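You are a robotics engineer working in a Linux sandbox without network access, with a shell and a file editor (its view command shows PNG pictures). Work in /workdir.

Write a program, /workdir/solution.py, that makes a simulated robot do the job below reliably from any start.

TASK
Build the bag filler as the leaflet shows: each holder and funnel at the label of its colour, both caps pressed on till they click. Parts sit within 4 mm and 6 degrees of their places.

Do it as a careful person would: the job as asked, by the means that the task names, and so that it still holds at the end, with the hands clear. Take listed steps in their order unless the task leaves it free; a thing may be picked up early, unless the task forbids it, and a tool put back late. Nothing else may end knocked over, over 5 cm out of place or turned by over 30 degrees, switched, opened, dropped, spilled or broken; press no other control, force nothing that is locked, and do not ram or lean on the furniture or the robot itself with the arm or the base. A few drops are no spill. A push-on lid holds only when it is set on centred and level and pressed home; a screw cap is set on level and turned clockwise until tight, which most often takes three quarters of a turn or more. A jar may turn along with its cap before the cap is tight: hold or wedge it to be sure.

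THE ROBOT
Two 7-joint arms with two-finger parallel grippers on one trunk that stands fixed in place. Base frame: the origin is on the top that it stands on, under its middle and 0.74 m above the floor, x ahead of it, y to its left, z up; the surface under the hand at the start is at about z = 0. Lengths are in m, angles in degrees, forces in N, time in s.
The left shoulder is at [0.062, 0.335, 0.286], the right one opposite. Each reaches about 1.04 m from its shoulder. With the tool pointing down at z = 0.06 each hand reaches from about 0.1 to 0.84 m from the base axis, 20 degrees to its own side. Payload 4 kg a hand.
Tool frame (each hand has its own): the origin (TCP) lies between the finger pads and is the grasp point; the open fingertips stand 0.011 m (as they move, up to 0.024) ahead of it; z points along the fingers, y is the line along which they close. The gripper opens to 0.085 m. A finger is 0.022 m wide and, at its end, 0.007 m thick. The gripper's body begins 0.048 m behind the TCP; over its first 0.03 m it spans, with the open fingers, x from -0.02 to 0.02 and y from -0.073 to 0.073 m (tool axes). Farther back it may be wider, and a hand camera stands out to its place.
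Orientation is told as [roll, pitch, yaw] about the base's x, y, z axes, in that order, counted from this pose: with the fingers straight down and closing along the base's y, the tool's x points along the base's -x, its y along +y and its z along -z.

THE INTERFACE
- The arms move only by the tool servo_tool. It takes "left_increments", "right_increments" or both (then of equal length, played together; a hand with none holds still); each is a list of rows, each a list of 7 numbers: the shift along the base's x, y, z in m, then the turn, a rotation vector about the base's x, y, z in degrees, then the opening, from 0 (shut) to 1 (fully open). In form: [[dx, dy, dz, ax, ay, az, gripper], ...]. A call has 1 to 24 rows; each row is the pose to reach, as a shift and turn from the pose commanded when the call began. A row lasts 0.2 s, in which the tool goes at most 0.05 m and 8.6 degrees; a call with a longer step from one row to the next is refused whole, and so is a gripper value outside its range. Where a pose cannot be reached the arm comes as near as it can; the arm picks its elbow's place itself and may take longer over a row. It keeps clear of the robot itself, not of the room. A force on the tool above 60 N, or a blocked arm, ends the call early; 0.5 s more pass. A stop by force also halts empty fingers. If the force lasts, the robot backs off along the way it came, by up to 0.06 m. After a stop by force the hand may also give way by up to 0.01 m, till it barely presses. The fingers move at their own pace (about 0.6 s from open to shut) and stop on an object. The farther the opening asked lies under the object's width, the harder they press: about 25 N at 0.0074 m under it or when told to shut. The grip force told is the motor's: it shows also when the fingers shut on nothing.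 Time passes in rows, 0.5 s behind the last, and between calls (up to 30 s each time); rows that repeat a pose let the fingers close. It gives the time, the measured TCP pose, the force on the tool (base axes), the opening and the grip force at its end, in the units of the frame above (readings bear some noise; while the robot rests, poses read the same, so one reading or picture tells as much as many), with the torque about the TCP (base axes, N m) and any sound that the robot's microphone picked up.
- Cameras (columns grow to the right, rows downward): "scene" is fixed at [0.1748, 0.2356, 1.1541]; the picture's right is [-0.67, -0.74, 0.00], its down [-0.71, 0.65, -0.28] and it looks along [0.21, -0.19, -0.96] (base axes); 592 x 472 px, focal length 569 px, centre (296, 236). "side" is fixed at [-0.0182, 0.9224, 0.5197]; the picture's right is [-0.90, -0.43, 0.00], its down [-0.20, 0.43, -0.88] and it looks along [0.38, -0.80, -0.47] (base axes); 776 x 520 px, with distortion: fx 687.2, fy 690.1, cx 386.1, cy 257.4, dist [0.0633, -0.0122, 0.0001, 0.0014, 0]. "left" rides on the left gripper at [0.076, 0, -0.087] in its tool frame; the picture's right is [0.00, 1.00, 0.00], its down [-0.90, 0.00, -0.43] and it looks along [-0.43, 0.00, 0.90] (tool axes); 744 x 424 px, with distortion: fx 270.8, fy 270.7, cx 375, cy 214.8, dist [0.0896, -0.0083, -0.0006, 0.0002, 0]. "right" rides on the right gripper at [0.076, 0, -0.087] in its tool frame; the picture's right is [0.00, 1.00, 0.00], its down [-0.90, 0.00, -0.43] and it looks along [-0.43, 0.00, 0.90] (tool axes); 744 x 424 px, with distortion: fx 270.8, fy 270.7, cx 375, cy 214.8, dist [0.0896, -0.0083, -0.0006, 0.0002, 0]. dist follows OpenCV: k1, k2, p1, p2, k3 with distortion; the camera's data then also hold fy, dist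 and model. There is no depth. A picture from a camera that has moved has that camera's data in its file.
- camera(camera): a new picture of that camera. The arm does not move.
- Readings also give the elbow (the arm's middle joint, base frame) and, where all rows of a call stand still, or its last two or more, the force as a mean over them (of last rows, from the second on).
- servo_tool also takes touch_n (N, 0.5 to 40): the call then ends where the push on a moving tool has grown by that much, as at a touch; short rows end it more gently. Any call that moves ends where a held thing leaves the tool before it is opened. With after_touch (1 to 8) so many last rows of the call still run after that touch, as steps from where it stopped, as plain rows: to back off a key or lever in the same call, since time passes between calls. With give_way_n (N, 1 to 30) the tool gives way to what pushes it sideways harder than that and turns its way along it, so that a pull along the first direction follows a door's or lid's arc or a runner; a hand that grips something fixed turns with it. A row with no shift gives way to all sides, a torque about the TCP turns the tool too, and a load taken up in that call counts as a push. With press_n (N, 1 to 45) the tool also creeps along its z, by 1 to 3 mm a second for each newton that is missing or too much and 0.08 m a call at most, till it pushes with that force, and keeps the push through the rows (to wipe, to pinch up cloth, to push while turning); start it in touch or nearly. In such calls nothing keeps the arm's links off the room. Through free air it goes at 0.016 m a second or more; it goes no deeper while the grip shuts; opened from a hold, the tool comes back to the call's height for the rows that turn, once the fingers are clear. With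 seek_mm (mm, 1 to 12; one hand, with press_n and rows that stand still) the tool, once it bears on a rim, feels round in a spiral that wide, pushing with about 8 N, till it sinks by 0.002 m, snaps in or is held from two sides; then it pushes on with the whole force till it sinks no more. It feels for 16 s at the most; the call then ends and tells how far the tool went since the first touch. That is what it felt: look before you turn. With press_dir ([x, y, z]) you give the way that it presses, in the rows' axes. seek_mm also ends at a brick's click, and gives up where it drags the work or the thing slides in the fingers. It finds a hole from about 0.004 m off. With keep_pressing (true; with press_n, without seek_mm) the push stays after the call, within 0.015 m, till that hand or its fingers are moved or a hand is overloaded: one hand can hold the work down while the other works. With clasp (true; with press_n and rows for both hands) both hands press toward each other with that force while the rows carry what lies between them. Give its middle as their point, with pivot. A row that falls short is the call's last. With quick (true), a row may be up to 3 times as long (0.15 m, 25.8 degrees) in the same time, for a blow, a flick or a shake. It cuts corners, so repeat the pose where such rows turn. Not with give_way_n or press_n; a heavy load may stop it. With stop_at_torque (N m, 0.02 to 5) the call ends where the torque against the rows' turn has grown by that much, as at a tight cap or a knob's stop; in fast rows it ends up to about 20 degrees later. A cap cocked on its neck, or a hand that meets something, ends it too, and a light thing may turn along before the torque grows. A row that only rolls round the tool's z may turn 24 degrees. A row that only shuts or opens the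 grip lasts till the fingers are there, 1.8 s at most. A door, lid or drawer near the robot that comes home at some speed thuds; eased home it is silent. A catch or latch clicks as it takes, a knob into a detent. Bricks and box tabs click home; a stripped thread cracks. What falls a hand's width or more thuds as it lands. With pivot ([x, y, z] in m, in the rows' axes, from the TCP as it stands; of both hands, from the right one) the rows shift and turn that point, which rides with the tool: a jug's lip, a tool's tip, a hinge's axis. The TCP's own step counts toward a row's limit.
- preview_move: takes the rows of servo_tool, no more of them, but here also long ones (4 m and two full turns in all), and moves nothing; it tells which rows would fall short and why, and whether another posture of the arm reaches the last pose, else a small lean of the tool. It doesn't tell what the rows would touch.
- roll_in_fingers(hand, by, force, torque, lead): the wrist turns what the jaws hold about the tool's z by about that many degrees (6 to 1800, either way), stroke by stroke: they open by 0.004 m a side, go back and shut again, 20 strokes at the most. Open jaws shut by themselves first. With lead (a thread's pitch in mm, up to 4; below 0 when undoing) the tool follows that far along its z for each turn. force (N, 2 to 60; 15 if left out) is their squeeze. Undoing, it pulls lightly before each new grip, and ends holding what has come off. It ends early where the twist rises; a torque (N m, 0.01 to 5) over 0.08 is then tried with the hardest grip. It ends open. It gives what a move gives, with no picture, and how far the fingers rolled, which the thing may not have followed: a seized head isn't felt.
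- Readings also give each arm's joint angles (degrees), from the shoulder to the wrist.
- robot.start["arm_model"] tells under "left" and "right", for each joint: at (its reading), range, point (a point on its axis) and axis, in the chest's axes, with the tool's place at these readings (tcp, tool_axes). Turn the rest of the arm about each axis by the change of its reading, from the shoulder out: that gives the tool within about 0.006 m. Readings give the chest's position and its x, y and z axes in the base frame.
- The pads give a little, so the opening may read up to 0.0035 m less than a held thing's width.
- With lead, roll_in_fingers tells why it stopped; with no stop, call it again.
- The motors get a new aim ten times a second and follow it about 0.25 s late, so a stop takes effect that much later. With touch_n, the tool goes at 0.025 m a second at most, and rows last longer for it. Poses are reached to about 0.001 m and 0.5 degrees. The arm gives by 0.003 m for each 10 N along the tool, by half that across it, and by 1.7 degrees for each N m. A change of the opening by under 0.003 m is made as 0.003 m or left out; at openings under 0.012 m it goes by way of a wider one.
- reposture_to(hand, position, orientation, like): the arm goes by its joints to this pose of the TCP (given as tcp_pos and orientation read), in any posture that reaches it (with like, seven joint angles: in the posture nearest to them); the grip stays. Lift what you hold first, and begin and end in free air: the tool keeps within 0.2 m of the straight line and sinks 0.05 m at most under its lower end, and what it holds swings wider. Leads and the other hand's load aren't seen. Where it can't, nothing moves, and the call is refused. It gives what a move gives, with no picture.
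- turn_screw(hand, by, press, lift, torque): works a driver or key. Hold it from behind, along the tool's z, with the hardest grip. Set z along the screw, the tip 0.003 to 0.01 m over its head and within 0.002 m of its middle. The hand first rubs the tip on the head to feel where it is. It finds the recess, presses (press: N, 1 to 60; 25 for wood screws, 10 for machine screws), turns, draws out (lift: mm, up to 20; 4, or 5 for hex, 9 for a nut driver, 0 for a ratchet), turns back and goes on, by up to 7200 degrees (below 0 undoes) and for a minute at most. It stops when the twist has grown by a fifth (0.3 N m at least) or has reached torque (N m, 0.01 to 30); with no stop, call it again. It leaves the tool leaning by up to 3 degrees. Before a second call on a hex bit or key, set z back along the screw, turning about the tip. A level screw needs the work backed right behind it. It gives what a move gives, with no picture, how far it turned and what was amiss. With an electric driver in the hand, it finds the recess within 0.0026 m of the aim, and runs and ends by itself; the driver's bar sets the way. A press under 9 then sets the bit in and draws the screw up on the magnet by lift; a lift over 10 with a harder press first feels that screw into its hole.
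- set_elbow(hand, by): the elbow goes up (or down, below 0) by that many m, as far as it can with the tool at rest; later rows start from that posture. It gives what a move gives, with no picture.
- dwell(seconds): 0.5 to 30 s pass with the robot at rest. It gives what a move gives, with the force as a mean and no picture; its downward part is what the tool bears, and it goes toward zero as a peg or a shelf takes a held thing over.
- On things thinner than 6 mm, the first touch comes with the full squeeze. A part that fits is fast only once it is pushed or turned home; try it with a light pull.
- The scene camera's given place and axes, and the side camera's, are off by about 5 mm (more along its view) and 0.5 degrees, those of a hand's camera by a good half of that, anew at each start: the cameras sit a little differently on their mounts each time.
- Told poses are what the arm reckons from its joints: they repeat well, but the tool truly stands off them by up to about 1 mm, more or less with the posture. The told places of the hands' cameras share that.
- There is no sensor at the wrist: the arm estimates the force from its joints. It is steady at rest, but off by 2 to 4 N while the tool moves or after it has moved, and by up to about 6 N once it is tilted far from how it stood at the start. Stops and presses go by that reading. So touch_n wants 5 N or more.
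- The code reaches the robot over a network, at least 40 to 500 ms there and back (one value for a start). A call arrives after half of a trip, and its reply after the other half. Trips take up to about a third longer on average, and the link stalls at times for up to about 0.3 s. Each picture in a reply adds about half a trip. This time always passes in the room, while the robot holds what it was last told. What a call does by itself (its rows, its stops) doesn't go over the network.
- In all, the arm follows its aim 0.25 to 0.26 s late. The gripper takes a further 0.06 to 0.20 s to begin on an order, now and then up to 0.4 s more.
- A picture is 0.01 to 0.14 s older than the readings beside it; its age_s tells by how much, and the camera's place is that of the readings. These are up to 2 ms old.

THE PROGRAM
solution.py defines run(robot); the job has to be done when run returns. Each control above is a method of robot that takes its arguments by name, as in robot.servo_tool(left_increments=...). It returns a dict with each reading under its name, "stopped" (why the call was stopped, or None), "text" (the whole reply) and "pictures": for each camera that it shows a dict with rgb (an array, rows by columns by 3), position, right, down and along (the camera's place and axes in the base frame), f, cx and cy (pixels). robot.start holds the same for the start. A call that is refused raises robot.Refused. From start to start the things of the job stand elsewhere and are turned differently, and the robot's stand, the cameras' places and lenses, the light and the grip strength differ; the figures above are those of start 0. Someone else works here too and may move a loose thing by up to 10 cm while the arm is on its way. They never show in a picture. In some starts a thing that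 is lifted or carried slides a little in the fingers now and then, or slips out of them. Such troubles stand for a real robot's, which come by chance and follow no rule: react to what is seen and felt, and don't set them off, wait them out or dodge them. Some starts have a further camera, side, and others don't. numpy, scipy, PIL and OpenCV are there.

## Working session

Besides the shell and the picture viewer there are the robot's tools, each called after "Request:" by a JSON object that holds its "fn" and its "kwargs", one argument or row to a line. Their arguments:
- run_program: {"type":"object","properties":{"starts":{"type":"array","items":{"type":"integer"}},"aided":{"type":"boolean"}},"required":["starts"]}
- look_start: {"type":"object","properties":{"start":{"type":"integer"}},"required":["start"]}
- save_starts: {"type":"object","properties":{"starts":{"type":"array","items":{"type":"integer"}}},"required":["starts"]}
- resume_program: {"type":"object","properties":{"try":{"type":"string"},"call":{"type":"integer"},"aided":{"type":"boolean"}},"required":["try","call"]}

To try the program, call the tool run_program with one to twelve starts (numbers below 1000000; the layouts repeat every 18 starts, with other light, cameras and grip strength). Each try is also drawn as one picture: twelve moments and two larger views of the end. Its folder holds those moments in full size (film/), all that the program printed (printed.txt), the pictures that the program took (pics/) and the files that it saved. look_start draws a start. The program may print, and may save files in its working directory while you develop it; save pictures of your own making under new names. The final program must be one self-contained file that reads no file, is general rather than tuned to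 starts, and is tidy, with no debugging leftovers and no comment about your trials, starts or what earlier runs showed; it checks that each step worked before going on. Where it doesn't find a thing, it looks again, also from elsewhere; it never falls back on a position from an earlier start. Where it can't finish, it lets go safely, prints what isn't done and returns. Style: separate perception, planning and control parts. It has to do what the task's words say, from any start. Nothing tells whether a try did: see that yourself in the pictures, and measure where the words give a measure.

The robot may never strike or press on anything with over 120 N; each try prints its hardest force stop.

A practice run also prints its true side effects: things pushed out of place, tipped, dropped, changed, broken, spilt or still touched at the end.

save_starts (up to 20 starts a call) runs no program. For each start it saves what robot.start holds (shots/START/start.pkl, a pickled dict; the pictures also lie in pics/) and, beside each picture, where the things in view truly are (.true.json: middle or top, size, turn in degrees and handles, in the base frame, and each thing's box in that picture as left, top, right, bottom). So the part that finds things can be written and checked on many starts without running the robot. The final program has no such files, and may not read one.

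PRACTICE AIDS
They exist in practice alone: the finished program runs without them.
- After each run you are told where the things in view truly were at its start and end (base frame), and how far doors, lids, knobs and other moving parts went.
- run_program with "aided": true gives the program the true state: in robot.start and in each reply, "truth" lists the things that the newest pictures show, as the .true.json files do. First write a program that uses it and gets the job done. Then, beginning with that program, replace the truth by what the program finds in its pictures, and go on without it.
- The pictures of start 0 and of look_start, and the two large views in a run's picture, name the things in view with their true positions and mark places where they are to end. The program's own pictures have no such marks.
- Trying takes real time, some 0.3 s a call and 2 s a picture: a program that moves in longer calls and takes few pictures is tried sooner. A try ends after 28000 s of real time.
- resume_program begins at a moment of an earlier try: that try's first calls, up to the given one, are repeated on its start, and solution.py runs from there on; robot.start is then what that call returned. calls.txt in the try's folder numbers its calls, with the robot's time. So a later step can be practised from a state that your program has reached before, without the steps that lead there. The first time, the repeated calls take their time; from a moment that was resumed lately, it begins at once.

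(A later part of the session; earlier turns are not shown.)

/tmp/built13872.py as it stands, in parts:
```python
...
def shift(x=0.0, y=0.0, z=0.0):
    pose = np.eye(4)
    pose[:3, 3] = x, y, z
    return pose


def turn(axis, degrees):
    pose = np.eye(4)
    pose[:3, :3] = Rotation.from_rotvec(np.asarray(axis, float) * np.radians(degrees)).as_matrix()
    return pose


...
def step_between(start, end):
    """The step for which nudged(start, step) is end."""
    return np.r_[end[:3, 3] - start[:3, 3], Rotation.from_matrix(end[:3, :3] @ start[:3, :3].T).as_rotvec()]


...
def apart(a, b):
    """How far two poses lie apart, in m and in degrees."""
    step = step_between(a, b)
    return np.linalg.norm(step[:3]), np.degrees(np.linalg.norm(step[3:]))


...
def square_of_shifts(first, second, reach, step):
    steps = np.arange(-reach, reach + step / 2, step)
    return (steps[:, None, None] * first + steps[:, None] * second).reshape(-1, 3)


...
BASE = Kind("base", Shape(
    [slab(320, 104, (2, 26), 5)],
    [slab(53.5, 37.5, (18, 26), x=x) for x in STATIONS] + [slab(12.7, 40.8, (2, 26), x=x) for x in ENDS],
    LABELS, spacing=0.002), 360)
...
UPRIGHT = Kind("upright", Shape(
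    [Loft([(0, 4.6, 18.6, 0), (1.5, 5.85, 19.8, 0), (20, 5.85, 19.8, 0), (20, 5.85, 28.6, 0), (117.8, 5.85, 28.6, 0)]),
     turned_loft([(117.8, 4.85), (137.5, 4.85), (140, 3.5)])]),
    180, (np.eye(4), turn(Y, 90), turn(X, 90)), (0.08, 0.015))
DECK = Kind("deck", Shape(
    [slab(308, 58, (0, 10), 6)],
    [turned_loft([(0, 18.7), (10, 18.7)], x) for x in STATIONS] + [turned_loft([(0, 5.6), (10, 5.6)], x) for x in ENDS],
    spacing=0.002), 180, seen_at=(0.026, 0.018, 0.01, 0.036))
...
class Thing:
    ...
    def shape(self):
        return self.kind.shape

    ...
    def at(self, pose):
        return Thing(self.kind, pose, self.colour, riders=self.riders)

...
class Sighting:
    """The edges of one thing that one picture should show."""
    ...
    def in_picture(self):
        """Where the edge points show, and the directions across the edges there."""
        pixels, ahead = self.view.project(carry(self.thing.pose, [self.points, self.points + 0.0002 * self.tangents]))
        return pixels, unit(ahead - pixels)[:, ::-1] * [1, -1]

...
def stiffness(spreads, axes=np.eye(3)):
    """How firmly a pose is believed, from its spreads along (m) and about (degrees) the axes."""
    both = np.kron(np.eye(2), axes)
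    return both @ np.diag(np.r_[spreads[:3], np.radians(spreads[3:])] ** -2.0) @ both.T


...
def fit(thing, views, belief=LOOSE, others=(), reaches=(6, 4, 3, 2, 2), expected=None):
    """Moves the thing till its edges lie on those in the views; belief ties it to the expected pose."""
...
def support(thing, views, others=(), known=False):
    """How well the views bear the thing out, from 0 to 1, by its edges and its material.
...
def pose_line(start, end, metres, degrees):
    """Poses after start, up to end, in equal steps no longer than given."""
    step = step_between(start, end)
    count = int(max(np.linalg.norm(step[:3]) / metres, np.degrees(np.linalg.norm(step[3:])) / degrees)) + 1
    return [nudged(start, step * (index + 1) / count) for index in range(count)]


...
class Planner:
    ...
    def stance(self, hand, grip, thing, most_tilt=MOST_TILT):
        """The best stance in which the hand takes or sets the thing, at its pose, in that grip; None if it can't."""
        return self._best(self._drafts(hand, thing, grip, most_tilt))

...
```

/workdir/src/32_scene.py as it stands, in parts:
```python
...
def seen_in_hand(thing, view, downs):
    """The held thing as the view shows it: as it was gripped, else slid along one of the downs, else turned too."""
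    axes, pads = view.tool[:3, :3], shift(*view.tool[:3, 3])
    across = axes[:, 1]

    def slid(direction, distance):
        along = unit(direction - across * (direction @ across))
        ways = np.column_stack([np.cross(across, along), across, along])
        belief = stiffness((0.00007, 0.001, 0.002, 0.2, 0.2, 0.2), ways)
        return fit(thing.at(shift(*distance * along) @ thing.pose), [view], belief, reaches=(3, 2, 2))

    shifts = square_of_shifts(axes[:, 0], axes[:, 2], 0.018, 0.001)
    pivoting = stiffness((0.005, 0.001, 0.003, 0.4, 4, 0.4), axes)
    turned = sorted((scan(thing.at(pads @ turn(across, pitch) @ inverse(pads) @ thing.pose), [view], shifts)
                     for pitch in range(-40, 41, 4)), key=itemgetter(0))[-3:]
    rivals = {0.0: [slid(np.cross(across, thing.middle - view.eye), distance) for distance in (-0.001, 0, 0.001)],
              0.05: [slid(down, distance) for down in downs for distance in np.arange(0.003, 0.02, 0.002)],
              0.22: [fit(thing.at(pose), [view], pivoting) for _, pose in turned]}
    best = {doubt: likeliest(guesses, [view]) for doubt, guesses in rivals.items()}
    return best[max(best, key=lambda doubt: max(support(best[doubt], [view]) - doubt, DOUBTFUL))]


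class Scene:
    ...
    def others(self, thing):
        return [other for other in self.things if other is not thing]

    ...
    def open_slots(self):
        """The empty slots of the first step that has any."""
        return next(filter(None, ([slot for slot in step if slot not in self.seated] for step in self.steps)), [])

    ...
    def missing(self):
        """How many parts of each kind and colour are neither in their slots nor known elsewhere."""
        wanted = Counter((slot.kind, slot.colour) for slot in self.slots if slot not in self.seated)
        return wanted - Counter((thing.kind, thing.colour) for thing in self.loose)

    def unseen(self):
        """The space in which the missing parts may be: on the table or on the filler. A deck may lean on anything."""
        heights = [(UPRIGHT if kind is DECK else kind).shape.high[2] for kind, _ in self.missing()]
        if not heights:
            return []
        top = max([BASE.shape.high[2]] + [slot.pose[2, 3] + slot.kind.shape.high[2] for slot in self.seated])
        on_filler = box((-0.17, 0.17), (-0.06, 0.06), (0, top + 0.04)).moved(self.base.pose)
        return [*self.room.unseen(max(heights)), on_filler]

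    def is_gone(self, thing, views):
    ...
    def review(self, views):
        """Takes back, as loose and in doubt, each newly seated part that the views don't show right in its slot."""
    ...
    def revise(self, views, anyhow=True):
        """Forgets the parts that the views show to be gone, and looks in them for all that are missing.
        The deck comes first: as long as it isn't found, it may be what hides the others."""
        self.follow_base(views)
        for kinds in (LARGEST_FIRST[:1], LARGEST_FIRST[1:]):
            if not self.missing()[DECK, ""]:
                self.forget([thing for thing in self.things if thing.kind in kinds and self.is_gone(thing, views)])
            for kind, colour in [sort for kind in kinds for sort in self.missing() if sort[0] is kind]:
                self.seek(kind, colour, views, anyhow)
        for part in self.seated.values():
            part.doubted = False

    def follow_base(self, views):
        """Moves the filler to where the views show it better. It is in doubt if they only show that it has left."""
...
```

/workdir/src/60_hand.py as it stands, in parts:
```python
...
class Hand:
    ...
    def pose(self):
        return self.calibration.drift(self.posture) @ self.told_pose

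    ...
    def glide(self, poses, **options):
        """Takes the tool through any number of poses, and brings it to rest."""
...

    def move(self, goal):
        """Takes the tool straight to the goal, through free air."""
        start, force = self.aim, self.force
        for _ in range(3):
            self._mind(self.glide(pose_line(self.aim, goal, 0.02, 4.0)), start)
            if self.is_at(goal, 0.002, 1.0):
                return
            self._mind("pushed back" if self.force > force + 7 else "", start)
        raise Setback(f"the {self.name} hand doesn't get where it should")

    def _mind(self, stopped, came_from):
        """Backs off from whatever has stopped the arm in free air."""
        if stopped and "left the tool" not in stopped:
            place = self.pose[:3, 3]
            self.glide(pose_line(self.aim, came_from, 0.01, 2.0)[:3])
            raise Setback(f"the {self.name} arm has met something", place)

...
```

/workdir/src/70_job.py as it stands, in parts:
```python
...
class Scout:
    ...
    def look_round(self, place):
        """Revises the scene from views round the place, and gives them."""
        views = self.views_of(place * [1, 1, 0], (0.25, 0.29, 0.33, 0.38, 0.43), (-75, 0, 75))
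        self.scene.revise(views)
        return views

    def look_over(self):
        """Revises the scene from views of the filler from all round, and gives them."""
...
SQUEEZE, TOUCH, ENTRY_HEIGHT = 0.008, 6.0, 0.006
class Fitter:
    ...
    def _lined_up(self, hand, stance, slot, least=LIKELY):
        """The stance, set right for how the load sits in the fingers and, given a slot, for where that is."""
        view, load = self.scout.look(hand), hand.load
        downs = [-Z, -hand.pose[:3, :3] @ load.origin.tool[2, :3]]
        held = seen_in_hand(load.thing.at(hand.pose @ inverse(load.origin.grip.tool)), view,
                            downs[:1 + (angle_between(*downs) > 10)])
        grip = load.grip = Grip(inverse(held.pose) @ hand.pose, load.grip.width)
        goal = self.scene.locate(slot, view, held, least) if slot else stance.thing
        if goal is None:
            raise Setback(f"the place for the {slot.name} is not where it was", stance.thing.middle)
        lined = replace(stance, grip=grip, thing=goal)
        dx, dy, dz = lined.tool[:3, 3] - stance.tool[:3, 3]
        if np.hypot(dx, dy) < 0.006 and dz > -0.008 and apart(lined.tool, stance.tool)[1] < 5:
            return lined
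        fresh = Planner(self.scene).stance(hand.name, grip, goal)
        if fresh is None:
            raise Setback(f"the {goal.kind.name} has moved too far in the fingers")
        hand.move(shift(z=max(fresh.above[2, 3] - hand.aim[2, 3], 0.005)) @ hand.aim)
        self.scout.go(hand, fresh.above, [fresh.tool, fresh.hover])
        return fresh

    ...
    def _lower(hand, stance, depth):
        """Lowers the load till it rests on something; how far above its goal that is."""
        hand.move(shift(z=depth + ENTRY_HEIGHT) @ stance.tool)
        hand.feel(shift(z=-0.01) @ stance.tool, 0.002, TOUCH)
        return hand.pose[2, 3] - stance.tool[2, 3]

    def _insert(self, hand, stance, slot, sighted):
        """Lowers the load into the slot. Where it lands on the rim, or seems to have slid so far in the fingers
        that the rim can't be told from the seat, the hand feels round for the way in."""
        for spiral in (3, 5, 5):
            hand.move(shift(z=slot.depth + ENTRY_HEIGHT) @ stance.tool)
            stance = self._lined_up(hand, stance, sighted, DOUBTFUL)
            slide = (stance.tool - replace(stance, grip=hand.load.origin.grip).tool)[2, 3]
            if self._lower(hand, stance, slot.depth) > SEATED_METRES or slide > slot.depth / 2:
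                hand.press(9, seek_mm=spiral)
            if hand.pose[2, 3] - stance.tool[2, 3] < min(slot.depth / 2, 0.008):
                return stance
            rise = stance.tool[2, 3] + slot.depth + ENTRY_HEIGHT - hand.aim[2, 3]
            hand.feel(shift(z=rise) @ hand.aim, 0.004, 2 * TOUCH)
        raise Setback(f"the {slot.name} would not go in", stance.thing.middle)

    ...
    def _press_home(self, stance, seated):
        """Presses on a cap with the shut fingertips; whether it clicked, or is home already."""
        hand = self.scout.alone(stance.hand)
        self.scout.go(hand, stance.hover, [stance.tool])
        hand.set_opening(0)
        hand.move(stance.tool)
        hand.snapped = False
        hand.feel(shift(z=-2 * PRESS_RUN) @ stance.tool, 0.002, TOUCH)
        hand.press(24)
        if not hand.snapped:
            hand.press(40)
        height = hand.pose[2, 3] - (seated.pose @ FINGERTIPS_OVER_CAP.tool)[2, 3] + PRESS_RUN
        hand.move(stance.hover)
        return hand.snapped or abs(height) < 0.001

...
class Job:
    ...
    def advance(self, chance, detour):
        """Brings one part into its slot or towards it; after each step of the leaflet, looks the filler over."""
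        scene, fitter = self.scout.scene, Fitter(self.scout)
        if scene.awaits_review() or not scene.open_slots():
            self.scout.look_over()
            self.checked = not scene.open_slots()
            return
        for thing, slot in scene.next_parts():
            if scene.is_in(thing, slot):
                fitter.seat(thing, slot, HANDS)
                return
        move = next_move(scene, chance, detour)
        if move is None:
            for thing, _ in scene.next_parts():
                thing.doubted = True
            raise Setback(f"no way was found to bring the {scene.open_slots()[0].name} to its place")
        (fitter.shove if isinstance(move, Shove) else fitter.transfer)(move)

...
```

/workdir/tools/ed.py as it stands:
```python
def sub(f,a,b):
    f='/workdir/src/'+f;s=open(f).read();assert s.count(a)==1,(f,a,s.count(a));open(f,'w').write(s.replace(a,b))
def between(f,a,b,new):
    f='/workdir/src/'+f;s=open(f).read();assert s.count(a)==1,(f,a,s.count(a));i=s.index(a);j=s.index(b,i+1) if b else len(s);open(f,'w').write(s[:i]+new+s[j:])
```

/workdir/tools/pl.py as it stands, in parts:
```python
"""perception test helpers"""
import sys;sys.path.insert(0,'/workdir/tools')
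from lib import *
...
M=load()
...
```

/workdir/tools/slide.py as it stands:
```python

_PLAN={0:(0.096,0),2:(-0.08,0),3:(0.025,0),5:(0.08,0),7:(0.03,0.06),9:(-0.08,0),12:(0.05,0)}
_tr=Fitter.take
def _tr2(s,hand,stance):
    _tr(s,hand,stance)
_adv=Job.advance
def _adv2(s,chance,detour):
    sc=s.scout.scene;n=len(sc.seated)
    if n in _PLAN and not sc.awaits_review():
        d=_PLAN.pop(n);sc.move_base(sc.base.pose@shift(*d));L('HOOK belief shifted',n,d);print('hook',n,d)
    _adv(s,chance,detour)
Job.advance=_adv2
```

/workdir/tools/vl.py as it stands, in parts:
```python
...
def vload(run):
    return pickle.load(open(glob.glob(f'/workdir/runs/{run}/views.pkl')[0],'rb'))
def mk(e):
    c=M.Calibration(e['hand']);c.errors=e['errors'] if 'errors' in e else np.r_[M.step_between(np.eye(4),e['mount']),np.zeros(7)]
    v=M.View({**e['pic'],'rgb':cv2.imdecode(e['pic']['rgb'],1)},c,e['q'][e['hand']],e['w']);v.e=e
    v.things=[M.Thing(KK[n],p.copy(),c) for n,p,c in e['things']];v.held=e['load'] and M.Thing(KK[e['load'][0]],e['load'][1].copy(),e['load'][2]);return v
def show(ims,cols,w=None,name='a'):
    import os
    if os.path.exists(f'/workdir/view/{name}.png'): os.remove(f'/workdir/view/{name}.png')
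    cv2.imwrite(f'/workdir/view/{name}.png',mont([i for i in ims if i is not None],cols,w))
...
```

View /workdir/view/a.png

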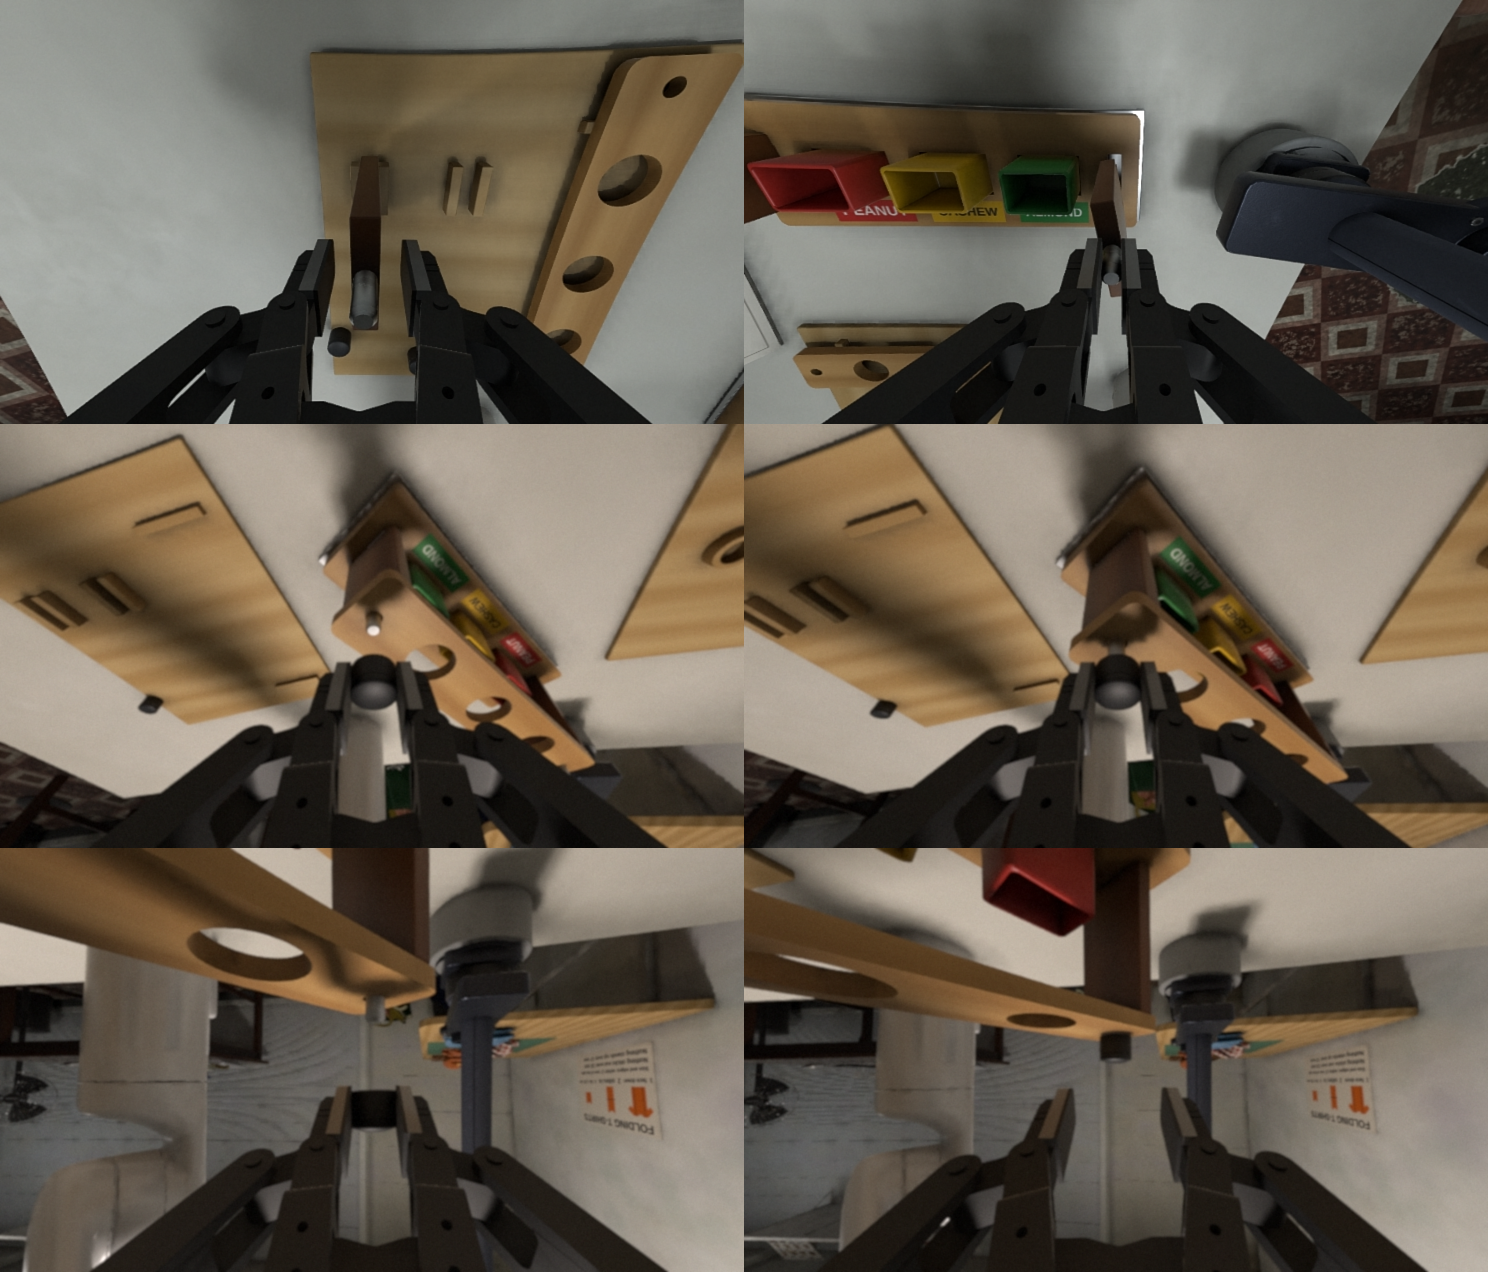

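```bash
cd /workdir; for f in runs/03[2589]*/log.txt; do grep -h "'press_n': \(24\|40\)" $f | sed "s/.*'press_n': \([0-9]*\).*, \([0-9.]*\)\] F.* w [0-9.]*/\1N z\2/" | tr '\n' '|' | sed "s/{'heard': //g; s/}//g; s/  */ /g"; echo; done; grep -h "snap\|click" runs/0[23]*/log.txt | grep -v "'press_n': 24" | cut -c1-200 | head; sed -n 1,140p src/50_plan.py
```

```text
24N z178.6 |24N z176.8 'snap'|
24N z176.8 'snap'|24N z176.5 'snap'|
24N z178.7 |24N z177.2 'snap'|
24N z177.3 'snap'|24N z177.2 'snap'|
24N z178.3 |24N z178.1 |

24N z178.2 |24N z178.1 |
24N z178.5 |

24N z178.0 |24N z177.1 'snap'|
24N z177.0 'snap'|24N z177.2 'snap'|
24N z176.8 'snap'|24N z176.9 'snap'|
24N z178.7 |24N z178.3 |40N z178.0 |24N z178.3 |40N z178.1 |24N z178.3 |40N z178.2 |24N z178.2 |40N z178.0 |
24N z177.3 'snap'|24N z177.3 'snap'|24N z177.3 'snap'|
   332 servo l 9 {'touch_n': 6.0} t824 [188.2, -40.5, 178.5] F [-1.8, -0.5, 0.7] w 0.0 TOUCH {'heard': 'snap'}
   277 servo l 9 {'touch_n': 6.0} t618 [286.0, 29.5, 178.3] F [-0.4, -1.5, 3.4] w 0.0 TOUCH {'heard': 'snap'}
   304 servo r 9 {'touch_n': 6.0} t773 [152.2, 12.3, 178.2] F [-1.8, 0.4, 0.1] w 0.0 TOUCH {'heard': 'snap'}
   301 servo l 9 {'touch_n': 6.0} t727 [412.6, 301.3, 178.5] F [-1.7, 2.4, 1.6] w 0.0 TOUCH {'heard': 'snap'}
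   319 servo l 10 {'touch_n': 6.0} t713 [352.6, 192.2, 178.4] F [0.2, -0.1, 2.1] w 0.0 TOUCH {'heard': 'snap'}
   389 servo l 9 {'touch_n': 6.0} t875 [355.1, -84.9, 178.5] F [1.4, -0.7, 3.1] w 0.0 TOUCH {'heard': 'snap'}
   281 servo l 10 {'touch_n': 6.0} t696 [291.5, 245.9, 178.6] F [0.0, -0.4, 2.8] w 0.0 TOUCH {'heard': 'snap'}
   312 servo l 10 {'touch_n': 6.0} t759 [292.4, -33.0, 178.6] F [0.6, 1.3, 1.9] w 0.0 TOUCH {'heard': 'snap'}
   314 servo l 10 {'touch_n': 6.0} t780 [289.9, 245.3, 178.7] F [0.0, 2.3, 0.6] w 0.0 TOUCH {'heard': 'snap'}
   364 servo l 9 {'touch_n': 6.0} t884 [459.2, 169.5, 178.6] F [0.1, 0.4, -0.9] w 0.0 TOUCH {'heard': 'snap'}


# ======================================================================================================
# Planning: grasps and transfers
# ======================================================================================================

PARKED = {"left": np.array([-60.0, -12, 0, 124, 0, 68, 0]), "right": np.array([-15.0, -12, 0, 124, 0, 68, 0])}
SIDE_PADDING, LEAST_GAP, TRAVEL_GAP = 0.0018, 0.0012, 0.018
FINGER_ROOMS = (0.01, 0.006, 0.0035)
MOST_TILT, TILT_UNIT = 68, 20


@dataclass(eq=False)
class Grip:
    """The tool's pose in the frame of the thing that it holds, the thing's width there, and how poor a hold it is."""
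    tool: np.ndarray
    width: float
    cost: float = 0.0


def grips_about(point, width, bites, cost=0.0, turned=np.eye(4)):
    """Grips from all round the y axis through a point, the fingertips so far past it (mm; the best first)."""
    return [Grip(shift(*np.divide(point, 1000)) @ turned @ turn(Y, pitch) @ TOOL_DOWN
                 @ shift(z=bite / 1000 - fingertip_lead(width / 1000)), width / 1000, cost + 0.4 * rank)
            for rank, bite in enumerate(bites) for pitch in range(-165, 181, 15)]


GRIPS = {
    HOLDER: grips_about((0, 0, 26), 36, (-4, -10, -15)) + grips_about((0, 0, 26), 52, (-4, -8), 0.2, turn(Z, 90)),
    UPRIGHT: grips_about((0, 0, 105), 12, (8,), 0, turn(Z, 90)) + grips_about((0, 0, 70), 12, (8,), 1, turn(Z, 90))
    + [grip for z in (100, 72, 45) for grip in grips_about((0, 0, z), 58, (8, 3.5, 0.5, -2), 1.6 - z / 100)],
    DECK: [grip for x in (0, 20, -20, 40, -40) for grip in grips_about((x, 0, 5), 58, (9, 3.5, 1, -1), abs(x) / 30)],
    CAP: grips_about((0, 0, 9), 22.6, (6.5, 4.5, 2.5)) + grips_about((0, 0, 11), 22.6, (2, 0), 1.5)
    + grips_about((0, 0, 9.5), 19, (7, 3), 1.5, turn(X, 90)),
    FUNNEL: grips_about((0, 0, 75), 58, (11, 6)) + grips_about((0, 0, 72), 58, (2, -1), 1)
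    + grips_about((0, 0, 18), 28, (9,), 1),
    STOPPER: grips_about((0, 0, 68.5), 17.8, (8.5, 4)) + grips_about((0, 0, 64), 17.8, (2, 0, -2), 0.8)
    + grips_about((0, 0, 17), 31, (6,), 1.5),
}
PRESS_RUN = 0.008
FINGERTIPS_OVER_CAP = Grip(shift(z=CAP.shape.high[2] + PRESS_RUN + fingertip_lead(0)) @ TOOL_DOWN, 0.0)
POKES = np.array([turn(Z, yaw) @ turn(Y, tilt) @ turn(Z, roll) @ TOOL_DOWN @ shift(z=0.002 - fingertip_lead(0))
                  for tilt in (0, 20, 40, 55) for roll in ((0, 90, 180, 270) if tilt else (0,))
                  for yaw in range(0, 360, 30)])
SLOT_TILTS = {HOLDER: 50, UPRIGHT: 62, DECK: 35, CAP: 68, FUNNEL: 62, STOPPER: 62}


@cache
def close_solids(kind):
    """Solids that wrap a thing closely, in its own frame."""
    if kind is LEAFLET:
        return [box((-0.222, 0.222), (-0.168, 0.168), (-0.1, 0.009))]
    solids = []
    for body in kind.shape.bodies:
        for low, high in itertools.pairwise(body.rings):
            layers = np.linspace(low, high, int(abs(high[1] - low[1]) / 0.0045) + 2) if high[0] > low[0] else []
            for a, b in itertools.pairwise(layers):
                half_x, half_y, corner = np.maximum(a, b)[1:] + SIDE_PADDING
                middle = shift(*body.middle[:2], (a[0] + b[0]) / 2)
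                solids.append(Solid(middle, (half_x, half_y, (b[0] - a[0]) / 2), corner))
    return solids


@cache
def rough_solids(kind):
    """One solid round the whole thing."""
    if kind is LEAFLET:
        return close_solids(kind)
    half = (kind.shape.high - kind.shape.low) / 2
    return [Solid(shift(*kind.shape.middle), tuple(half), 0 if kind.period else half[0])]


def solids_of(things, wrap):
    return [solid.moved(thing.pose) for thing in things for solid in wrap(thing.kind)]


def load_spheres(load):
    """Spheres on the skin of a held thing, in the tool frame."""
    points = load.thing.shape.points
    points = points[np.unique(np.round(points / 0.014), axis=0, return_index=True)[1]]
    return np.insert(carry(inverse(load.grip.tool), points), 3, 0.003, axis=1)


@cache
def working_spheres(opening):
    """The gripper for work at close quarters: exact at the fingertips, with some allowance farther back."""
    return np.vstack([finger_corners(opening), finger_spheres(opening), hand_spheres(opening) + [0, 0, 0, 0.002]])


def tilts_of(tools):
    return np.degrees(np.arccos(np.clip(-tools[..., 2, 2], -1, 1)))


@dataclass(eq=False)
class Stance:
    """How a hand takes or sets a thing. Empty, it comes from or goes to its hover; loaded, it rises or sinks."""
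    hand: str
    grip: Grip
    thing: Thing
    spin: np.ndarray
    cost: float
    opening: float = 0.0
    back: np.ndarray = None
    rise: float = 0.0

    @property
    def tool(self):
        return self.thing.pose @ self.spin @ self.grip.tool

    @property
    def hover(self):
        return shift(*self.back) @ self.tool

    @property
    def above(self):
        return shift(z=self.rise) @ self.tool


@dataclass
class Transfer:
    """One thing, taken and set down in one grip: into a slot or, without one, at a free spot."""
    thing: Thing
    taking: Stance
    setting: Stance
    slot: Slot = None


@dataclass
class Shove:
    """A push with the shut fingertips that slides a thing out of a tight place: the tool's poses, one after another."""
    hand: str
    thing: Thing
    hover: np.ndarray
    start: np.ndarray
    end: np.ndarray


class Planner:
    """Plans for one arm at a time, the other being parked."""
```

```bash
cd /workdir; export OMP_NUM_THREADS=1; cat src/30_room.py | sed -n 1,39p; cat > /tmp/e1.py <<'EOF'
import sys; sys.path.insert(0,'/workdir/tools')
from ed import *
sub('32_scene.py','''        self.follow_base(views)
''','''        self.follow_base(views)
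        if self.base.doubted:
            return
''')
sub('32_scene.py','''        """Forgets the parts that the views show to be gone, and looks in them for all that are missing.
        The deck comes first: as long as it isn't found, it may be what hides the others."""''','''        """Forgets the parts that the views show to be gone, and looks in them for all that are missing.
        The base comes first, then the deck: as long as that isn't found, it may be what hides the others."""''')
between('32_scene.py','    def unseen(self):','        on_filler =','''    def unseen(self):
        """The space in which the missing parts may be, on the table or on the filler, or the filler if it is lost.
        A deck may lean on anything."""
        top = max([BASE.shape.high[2]] + [slot.pose[2, 3] + slot.kind.shape.high[2] for slot in self.seated])
        heights = [(UPRIGHT if kind is DECK else kind).shape.high[2] for kind, _ in self.missing()]
        heights += [top] if self.base.doubted else []
        if not heights:
            return []
''')
sub('32_scene.py','''    shifts = square_of_shifts(axes[:, 0], axes[:, 2], 0.018, 0.001)
''','''    shifts = square_of_shifts(axes[:, 0], axes[:, 2], 0.018, 0.001)
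    slides = np.arange(0.003, max(0.02, thing.shape.high[2] / 4), 0.002)
''')
sub('32_scene.py','for down in downs for distance in np.arange(0.003, 0.02, 0.002)]','for down in downs for distance in slides]')
sub('70_job.py','''        self.scene.revise(views)
        self.scene.review(views)
''','''        self.scene.revise(views)
        if not self.scene.base.doubted:
            self.scene.review(views)
''')
sub('70_job.py','self.checked = not scene.open_slots()\n','self.checked = not scene.open_slots() and not scene.base.doubted\n')
sub('70_job.py','''        if goal is None:
''','''        if goal is None:
            self.scene.base.doubted = True
''')
sub('70_job.py','abs(height) < 0.001','abs(height) < 0.0025')
sub('70_job.py','''        hand.move(shift(z=depth + ENTRY_HEIGHT) @ stance.tool)
''','''        hand.move(shift(z=depth + ENTRY_HEIGHT) @ stance.tool, touch_n=2 * TOUCH)
''')
sub('70_job.py','''            hand.move(shift(z=slot.depth + ENTRY_HEIGHT) @ stance.tool)
''','''            hand.move(shift(z=slot.depth + ENTRY_HEIGHT) @ stance.tool, touch_n=2 * TOUCH)
''')
sub('60_hand.py','def move(self, goal):','def move(self, goal, **options):')
sub('60_hand.py','self._mind(self.glide(pose_line(self.aim, goal, 0.02, 4.0)), start)','self._mind(self.glide(pose_line(self.aim, goal, 0.02, 4.0), **options), start)')
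EOF
python3 /tmp/e1.py; tools/build.sh final; cd tools; cat > t_b.py <<'EOF'
from vl import *
E=vload('039_start57')
for i in (86,87):
    v=mk(E[i]);s=M.seen_in_hand(v.held,v,[-M.Z]);print(M.support(s,[v]),(s.middle-v.held.middle)*1e3,M.apart(s.pose,v.held.pose))
EOF
python3 t_b.py
```

```text
@dataclass
class Room:
    """The table between its back wall and its side wall, the shelf over it and the robot's own post."""
    back: float
    side: float

    @cached_property
    def post(self):
        return [box((-0.11, 0.075), (-0.055, 0.055), (0, 0.135)),
                Solid(shift(-0.085, 0, 0.44) @ turn(Y, -12.4), (0.03, 0.03, 0.33), 0.03)]

    @property
    def solids(self):
        far = (-1, 1.5)
        return [box(far, far, (-0.1, 0)), box((self.back - 0.372, 1), far, (0.657, 0.69)),
                box((self.back - 0.008, 1), far, (0, 1)), box(far, (-1, self.side + 0.008), (0, 1)), *self.post]

    @staticmethod
    def unseen(height):
        """The space in which things of that height may stand."""
        return [box((0.05, 0.75), (-0.7, 0.95), (0, BOARD_TOP + height))]

    @property
    def unseen_leaflet(self):
        """The space in which the leaflet may lean."""
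        return [Solid(shift(self.back - 0.11, 0.12, 0.133) @ turn(Y, 36) @ shift(0.05), (0.055, 0.38, 0.165))]

    def has_table_at(self, points):
        """Which points lie on or over free table."""
        x, y, z = np.moveaxis(points, -1, 0)
        free = (x > 0) & (x < self.back - 0.008) & (y > self.side + 0.008) & (y < self.side + 1.49) & (z >= 0)
        return free & (np.hypot(x - 0.06, np.abs(y) - 0.33) > 0.05) & ((x > 0.08) | (np.abs(y) > 0.06))


def read_room(views):
    """The room as the views show it; a wall that doesn't show is taken to be as near as it can be."""
    return Room(find_wall(views, X, (0.56, 0.9)) or 0.62, -(find_wall(views, -Y, (0.42, 0.95)) or 0.49))
2791 solution.py
0.3107089507865272 [-0.010984    0.16708293  0.08725375] (np.float64(0.00023062950824385913), np.float64(0.07723003468855387))
0.325524266709841 [ 0.01503374 -0.16850978 -4.8620848 ] (np.float64(0.00486291410502344), np.float64(0.07914174088220036))
```

```bash
cd /workdir/tools; export OMP_NUM_THREADS=1; cat > t_b.py <<'EOF'
from vl import *
E=vload('039_start57');ims=[]
for i in (86,87):
    v=mk(E[i]);R=[]
    for d in np.arange(0.012,0.034,0.002):
        for sp in range(-20,21,5):
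            g=M.fit(v.held.at(M.shift(z=-d)@v.held.pose@M.turn(M.Z,sp)),[v],M.stiffness((0.001,0.001,0.002,2,2,3)),reaches=(3,2,2));R.append((M.support(g,[v]),d,sp,g))
    R.sort(key=lambda r:-r[0])
    for r in R[:4]: print(i,'%.2f %.3f %d'%r[:3],np.round(M.step_between(v.held.pose,r[3].pose)*[1e3,1e3,1e3,57,57,57],1))
    im=v.rgb[...,::-1].copy();im=cv2.resize(im[130:330,290:460],None,fx=4,fy=4,interpolation=cv2.INTER_CUBIC);im=np.clip(im*1.6,0,255).astype(np.uint8)
    for p in (M.Sighting(v,R[0][3]).in_picture()[0]-[290,130])*4+1.5: cv2.circle(im,tuple(np.round(p).astype(int)),1,(0,255,0),-1)
    ims.append(im)
show(ims,2)
EOF
python3 t_b.py
```

```text
86 0.43 0.018 5 [ -0.2  -0.3 -18.   -0.1   0.1   5.7]
86 0.43 0.020 5 [ -0.   -0.5 -20.4  -0.2   0.1   6.1]
86 0.43 0.012 5 [ -0.4   0.4 -11.7   0.3   0.3   5.7]
86 0.42 0.016 5 [ -0.5   1.  -15.5   0.8   0.3   5.5]
87 0.39 0.020 10 [ -0.2  -0.  -19.9  -0.2   0.2   9.9]
87 0.39 0.016 10 [ -0.2   0.4 -15.9   0.4   0.   10.1]
87 0.39 0.018 5 [ -0.   -0.3 -18.    0.    0.    4.9]
87 0.38 0.018 10 [  0.    0.2 -18.1  -0.   -0.1   9.8]
```

View /workdir/view/a.png

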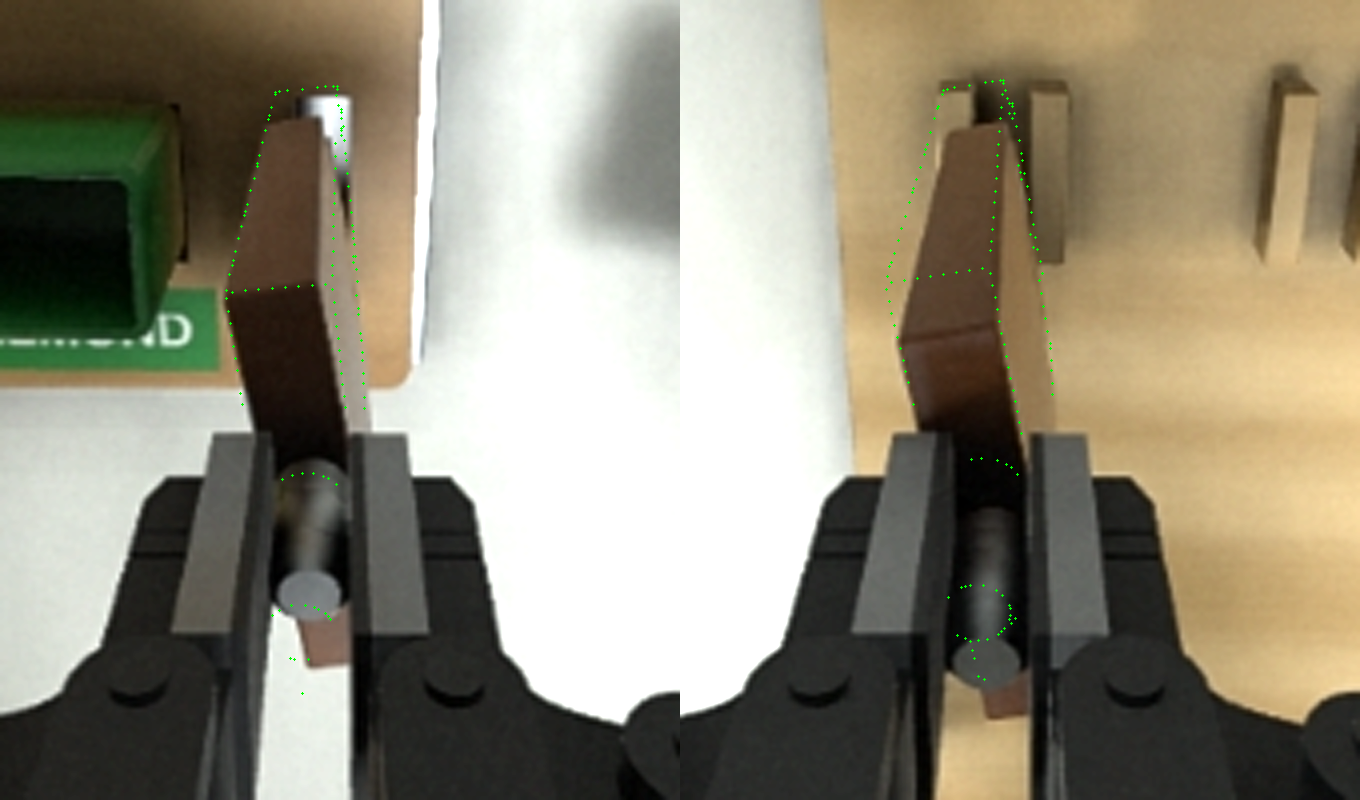

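```bash
cd /workdir; export OMP_NUM_THREADS=1; cat > /tmp/e1.py <<'EOF'
import sys; sys.path.insert(0,'/workdir/tools')
from ed import *
sub('32_scene.py','''    slides = np.arange(0.003, max(0.02, thing.shape.high[2] / 4), 0.002)
''','')
sub('32_scene.py','for down in downs for distance in slides]','for down in downs for distance in np.arange(0.003, 0.02, 0.002)]')
EOF
python3 /tmp/e1.py; sed -i 's/^_PLAN=.*/_PLAN={0:(0.096,0),4:(-0.015,0),7:(0.03,0.06),10:(0.08,0),13:(-0.06,-0.05)}/' tools/slide.py; tools/build.sh tools/slide.py
```

```text
2912 solution.py
```

Request:
{"fn": "run_program", "kwargs": {
  "starts": [55,52]
}}

```text
start 55: the program ran to its end; ended at 1765 s after 787 calls; force stops 0; side effects: none; picture: runs/040_start55/film.png
truly, at the start (base frame, m): filler base middle [0.284, 0.156, 0.013], turned 34.0 degrees; upright middle [0.385, 0.581, 0.078], turned -83.0 degrees; upright middle [0.393, 0.506, 0.078], turned -83.0 degrees; funnel deck middle [0.336, 0.394, 0.021], turned 7.0 degrees; red bag holder middle [0.193, -0.261, 0.034], turned -113.0 degrees; red funnel middle [0.432, -0.172, 0.05], turned -90.0 degrees; stopper middle [0.415, -0.237, 0.047], turned -36.0 degrees; yellow bag holder middle [0.264, -0.046, 0.034], turned 25.0 degrees; yellow funnel middle [0.321, -0.305, 0.05], turned 42.0 degrees; stopper middle [0.491, -0.322, 0.039], turned -127.0 degrees; green bag holder middle [0.218, -0.157, 0.034], turned -47.0 degrees; green funnel middle [0.439, -0.044, 0.05], turned 126.0 degrees; stopper middle [0.497, -0.122, 0.047], turned -148.0 degrees; locking cap middle [0.224, 0.598, 0.018], turned -47.0 degrees; locking cap middle [0.191, 0.516, 0.018], turned 112.0 degrees; funnel board middle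 [0.337, -0.172, 0.012], turned -90.0 degrees
truly, at the end (base frame, m): filler base middle [0.284, 0.156, 0.013], turned 34.0 degrees; upright middle [0.17, 0.079, 0.076], turned -146.0 degrees; upright middle [0.398, 0.234, 0.076], turned -146.0 degrees; funnel deck middle [0.283, 0.157, 0.129], turned 34.0 degrees; red bag holder middle [0.218, 0.111, 0.044], turned 34.0 degrees; red funnel middle [0.218, 0.112, 0.132], turned -100.0 degrees; stopper middle [0.218, 0.112, 0.16], turned 12.0 degrees; yellow bag holder middle [0.284, 0.156, 0.044], turned 34.0 degrees; yellow funnel middle [0.284, 0.157, 0.132], turned 39.0 degrees; stopper middle [0.492, -0.322, 0.039], turned -126.0 degrees; green bag holder middle [0.35, 0.201, 0.044], turned 34.0 degrees; green funnel middle [0.349, 0.203, 0.132], turned 145.0 degrees; stopper middle [0.284, 0.158, 0.16], turned -112.0 degrees; locking cap middle [0.17, 0.079, 0.144], turned 170.0 degrees; locking cap middle [0.398, 0.234, 0.144], turned 64.0 degrees; filler frame board middle [0.326, 0.479, 0.011], turned -83.0 degrees
hook 0 (0.096, 0)
Setback: the place for the yellow holder is not where it was.
hook 4 (-0.015, 0)
Setback: the place for the first upright is not where it was.
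hook 7 (0.03, 0.06)
Setback: the place for the first cap is not where it was.
Setback: the cap would not click on.
Setback: the funnel has slipped out of the left hand.
hook 10 (0.08, 0)
Setback: the place for the yellow funnel is not where it was.
hook 13 (-0.06, -0.05)
Setback: the place for the stopper of the green funnel is not where it was.
Setback: the right arm found no way back.
Setback: the right arm found no way back.
Setback: the right arm found no way back.
Setback: the right arm found no way back.
Setback: the right arm found no way back.
Setback: the right arm found no way back.
Setback: the right arm found no way back.
Setback: the right arm found no way back.
Setback: the right arm found no way back.
Setback: the right arm found no way back.
Setback: the right arm found no way back.
Setback: the right arm found no way back.
Setback: the right arm found no way back.
Setback: the right arm found no way back.
Setback: the right arm found no way back.
Giving up: there have been too many setbacks in a row.
Not in place: stopper of the green funnel.
calls 787 views 166 cpu 528 real 1256 MB 374

start 52: the program ran to its end; ended at 2761 s after 1119 calls; force stops 10, the hardest at 97 N; side effects: none; picture: runs/040_start52/film.png
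truly, at the start (base frame, m): filler base middle [0.357, 0.148, 0.013], turned -121.0 degrees; upright middle [0.402, 0.579, 0.078], turned -91.0 degrees; upright middle [0.401, 0.504, 0.078], turned -91.0 degrees; funnel deck middle [0.329, 0.4, 0.021], turned -1.0 degrees; red bag holder middle [0.258, -0.274, 0.034], turned -92.0 degrees; red funnel middle [0.357, -0.208, 0.05], turned 89.0 degrees; stopper middle [0.182, -0.321, 0.047], turned 63.0 degrees; yellow bag holder middle [0.247, -0.082, 0.034], turned -93.0 degrees; yellow funnel middle [0.437, -0.303, 0.05], turned 58.0 degrees; stopper middle [0.28, -0.188, 0.047], turned -135.0 degrees; green bag holder middle [0.208, -0.152, 0.034], turned 83.0 degrees; green funnel middle [0.426, -0.102, 0.05], turned -88.0 degrees; stopper middle [0.36, -0.11, 0.047], turned 34.0 degrees; locking cap middle [0.259, 0.614, 0.018], turned 76.0 degrees; locking cap middle [0.325, 0.462, 0.018], turned -167.0 degrees; filler leaflet middle [0.62, 0.15, 0.133], turned -90.0 degrees
truly, at the end (base frame, m): filler base middle [0.357, 0.149, 0.013], turned -121.0 degrees; upright middle [0.285, 0.031, 0.076], turned -121.0 degrees; upright middle [0.428, 0.267, 0.076], turned -121.0 degrees; funnel deck middle [0.356, 0.148, 0.129], turned -122.0 degrees; red bag holder middle [0.399, 0.217, 0.044], turned -121.0 degrees; red funnel middle [0.398, 0.217, 0.132], turned 134.0 degrees; stopper middle [0.182, -0.321, 0.047], turned 63.0 degrees; yellow bag holder middle [0.357, 0.149, 0.044], turned -121.0 degrees; yellow funnel middle [0.53, -0.414, 0.023], turned 160.0 degrees; stopper middle [0.28, -0.188, 0.047], turned -135.0 degrees; green bag holder middle [0.316, 0.081, 0.044], turned 59.0 degrees; green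 funnel middle [0.315, 0.081, 0.132], turned -61.0 degrees; stopper middle [0.36, -0.11, 0.047], turned 34.0 degrees; locking cap middle [0.285, 0.031, 0.144], turned 99.0 degrees; locking cap middle [0.428, 0.267, 0.145], turned 156.0 degrees; filler frame board middle [0.33, 0.485, 0.011], turned -91.0 degrees
hook 0 (0.096, 0)
Setback: the holder has slipped out of the left hand.
hook 4 (-0.015, 0)
Setback: the deck has slipped out of the left hand.
hook 7 (0.03, 0.06)
Setback: the place for the second cap is not where it was.
Setback: the left arm has met something.
Setback: the left arm has met something.
Setback: the left arm has met something.
Setback: the left arm has met something.
Setback: the left arm has met something.
hook 10 (0.08, 0)
Setback: the place for the yellow funnel is not where it was.
Giving up: the cap is nowhere to be seen.
Not in place: green holder, second upright, first cap, second cap, red funnel, yellow funnel, green funnel, stopper of the red funnel, stopper of the yellow funnel, stopper of the green funnel.
calls 1119 views 258 cpu 989 real 1968 MB 643
```

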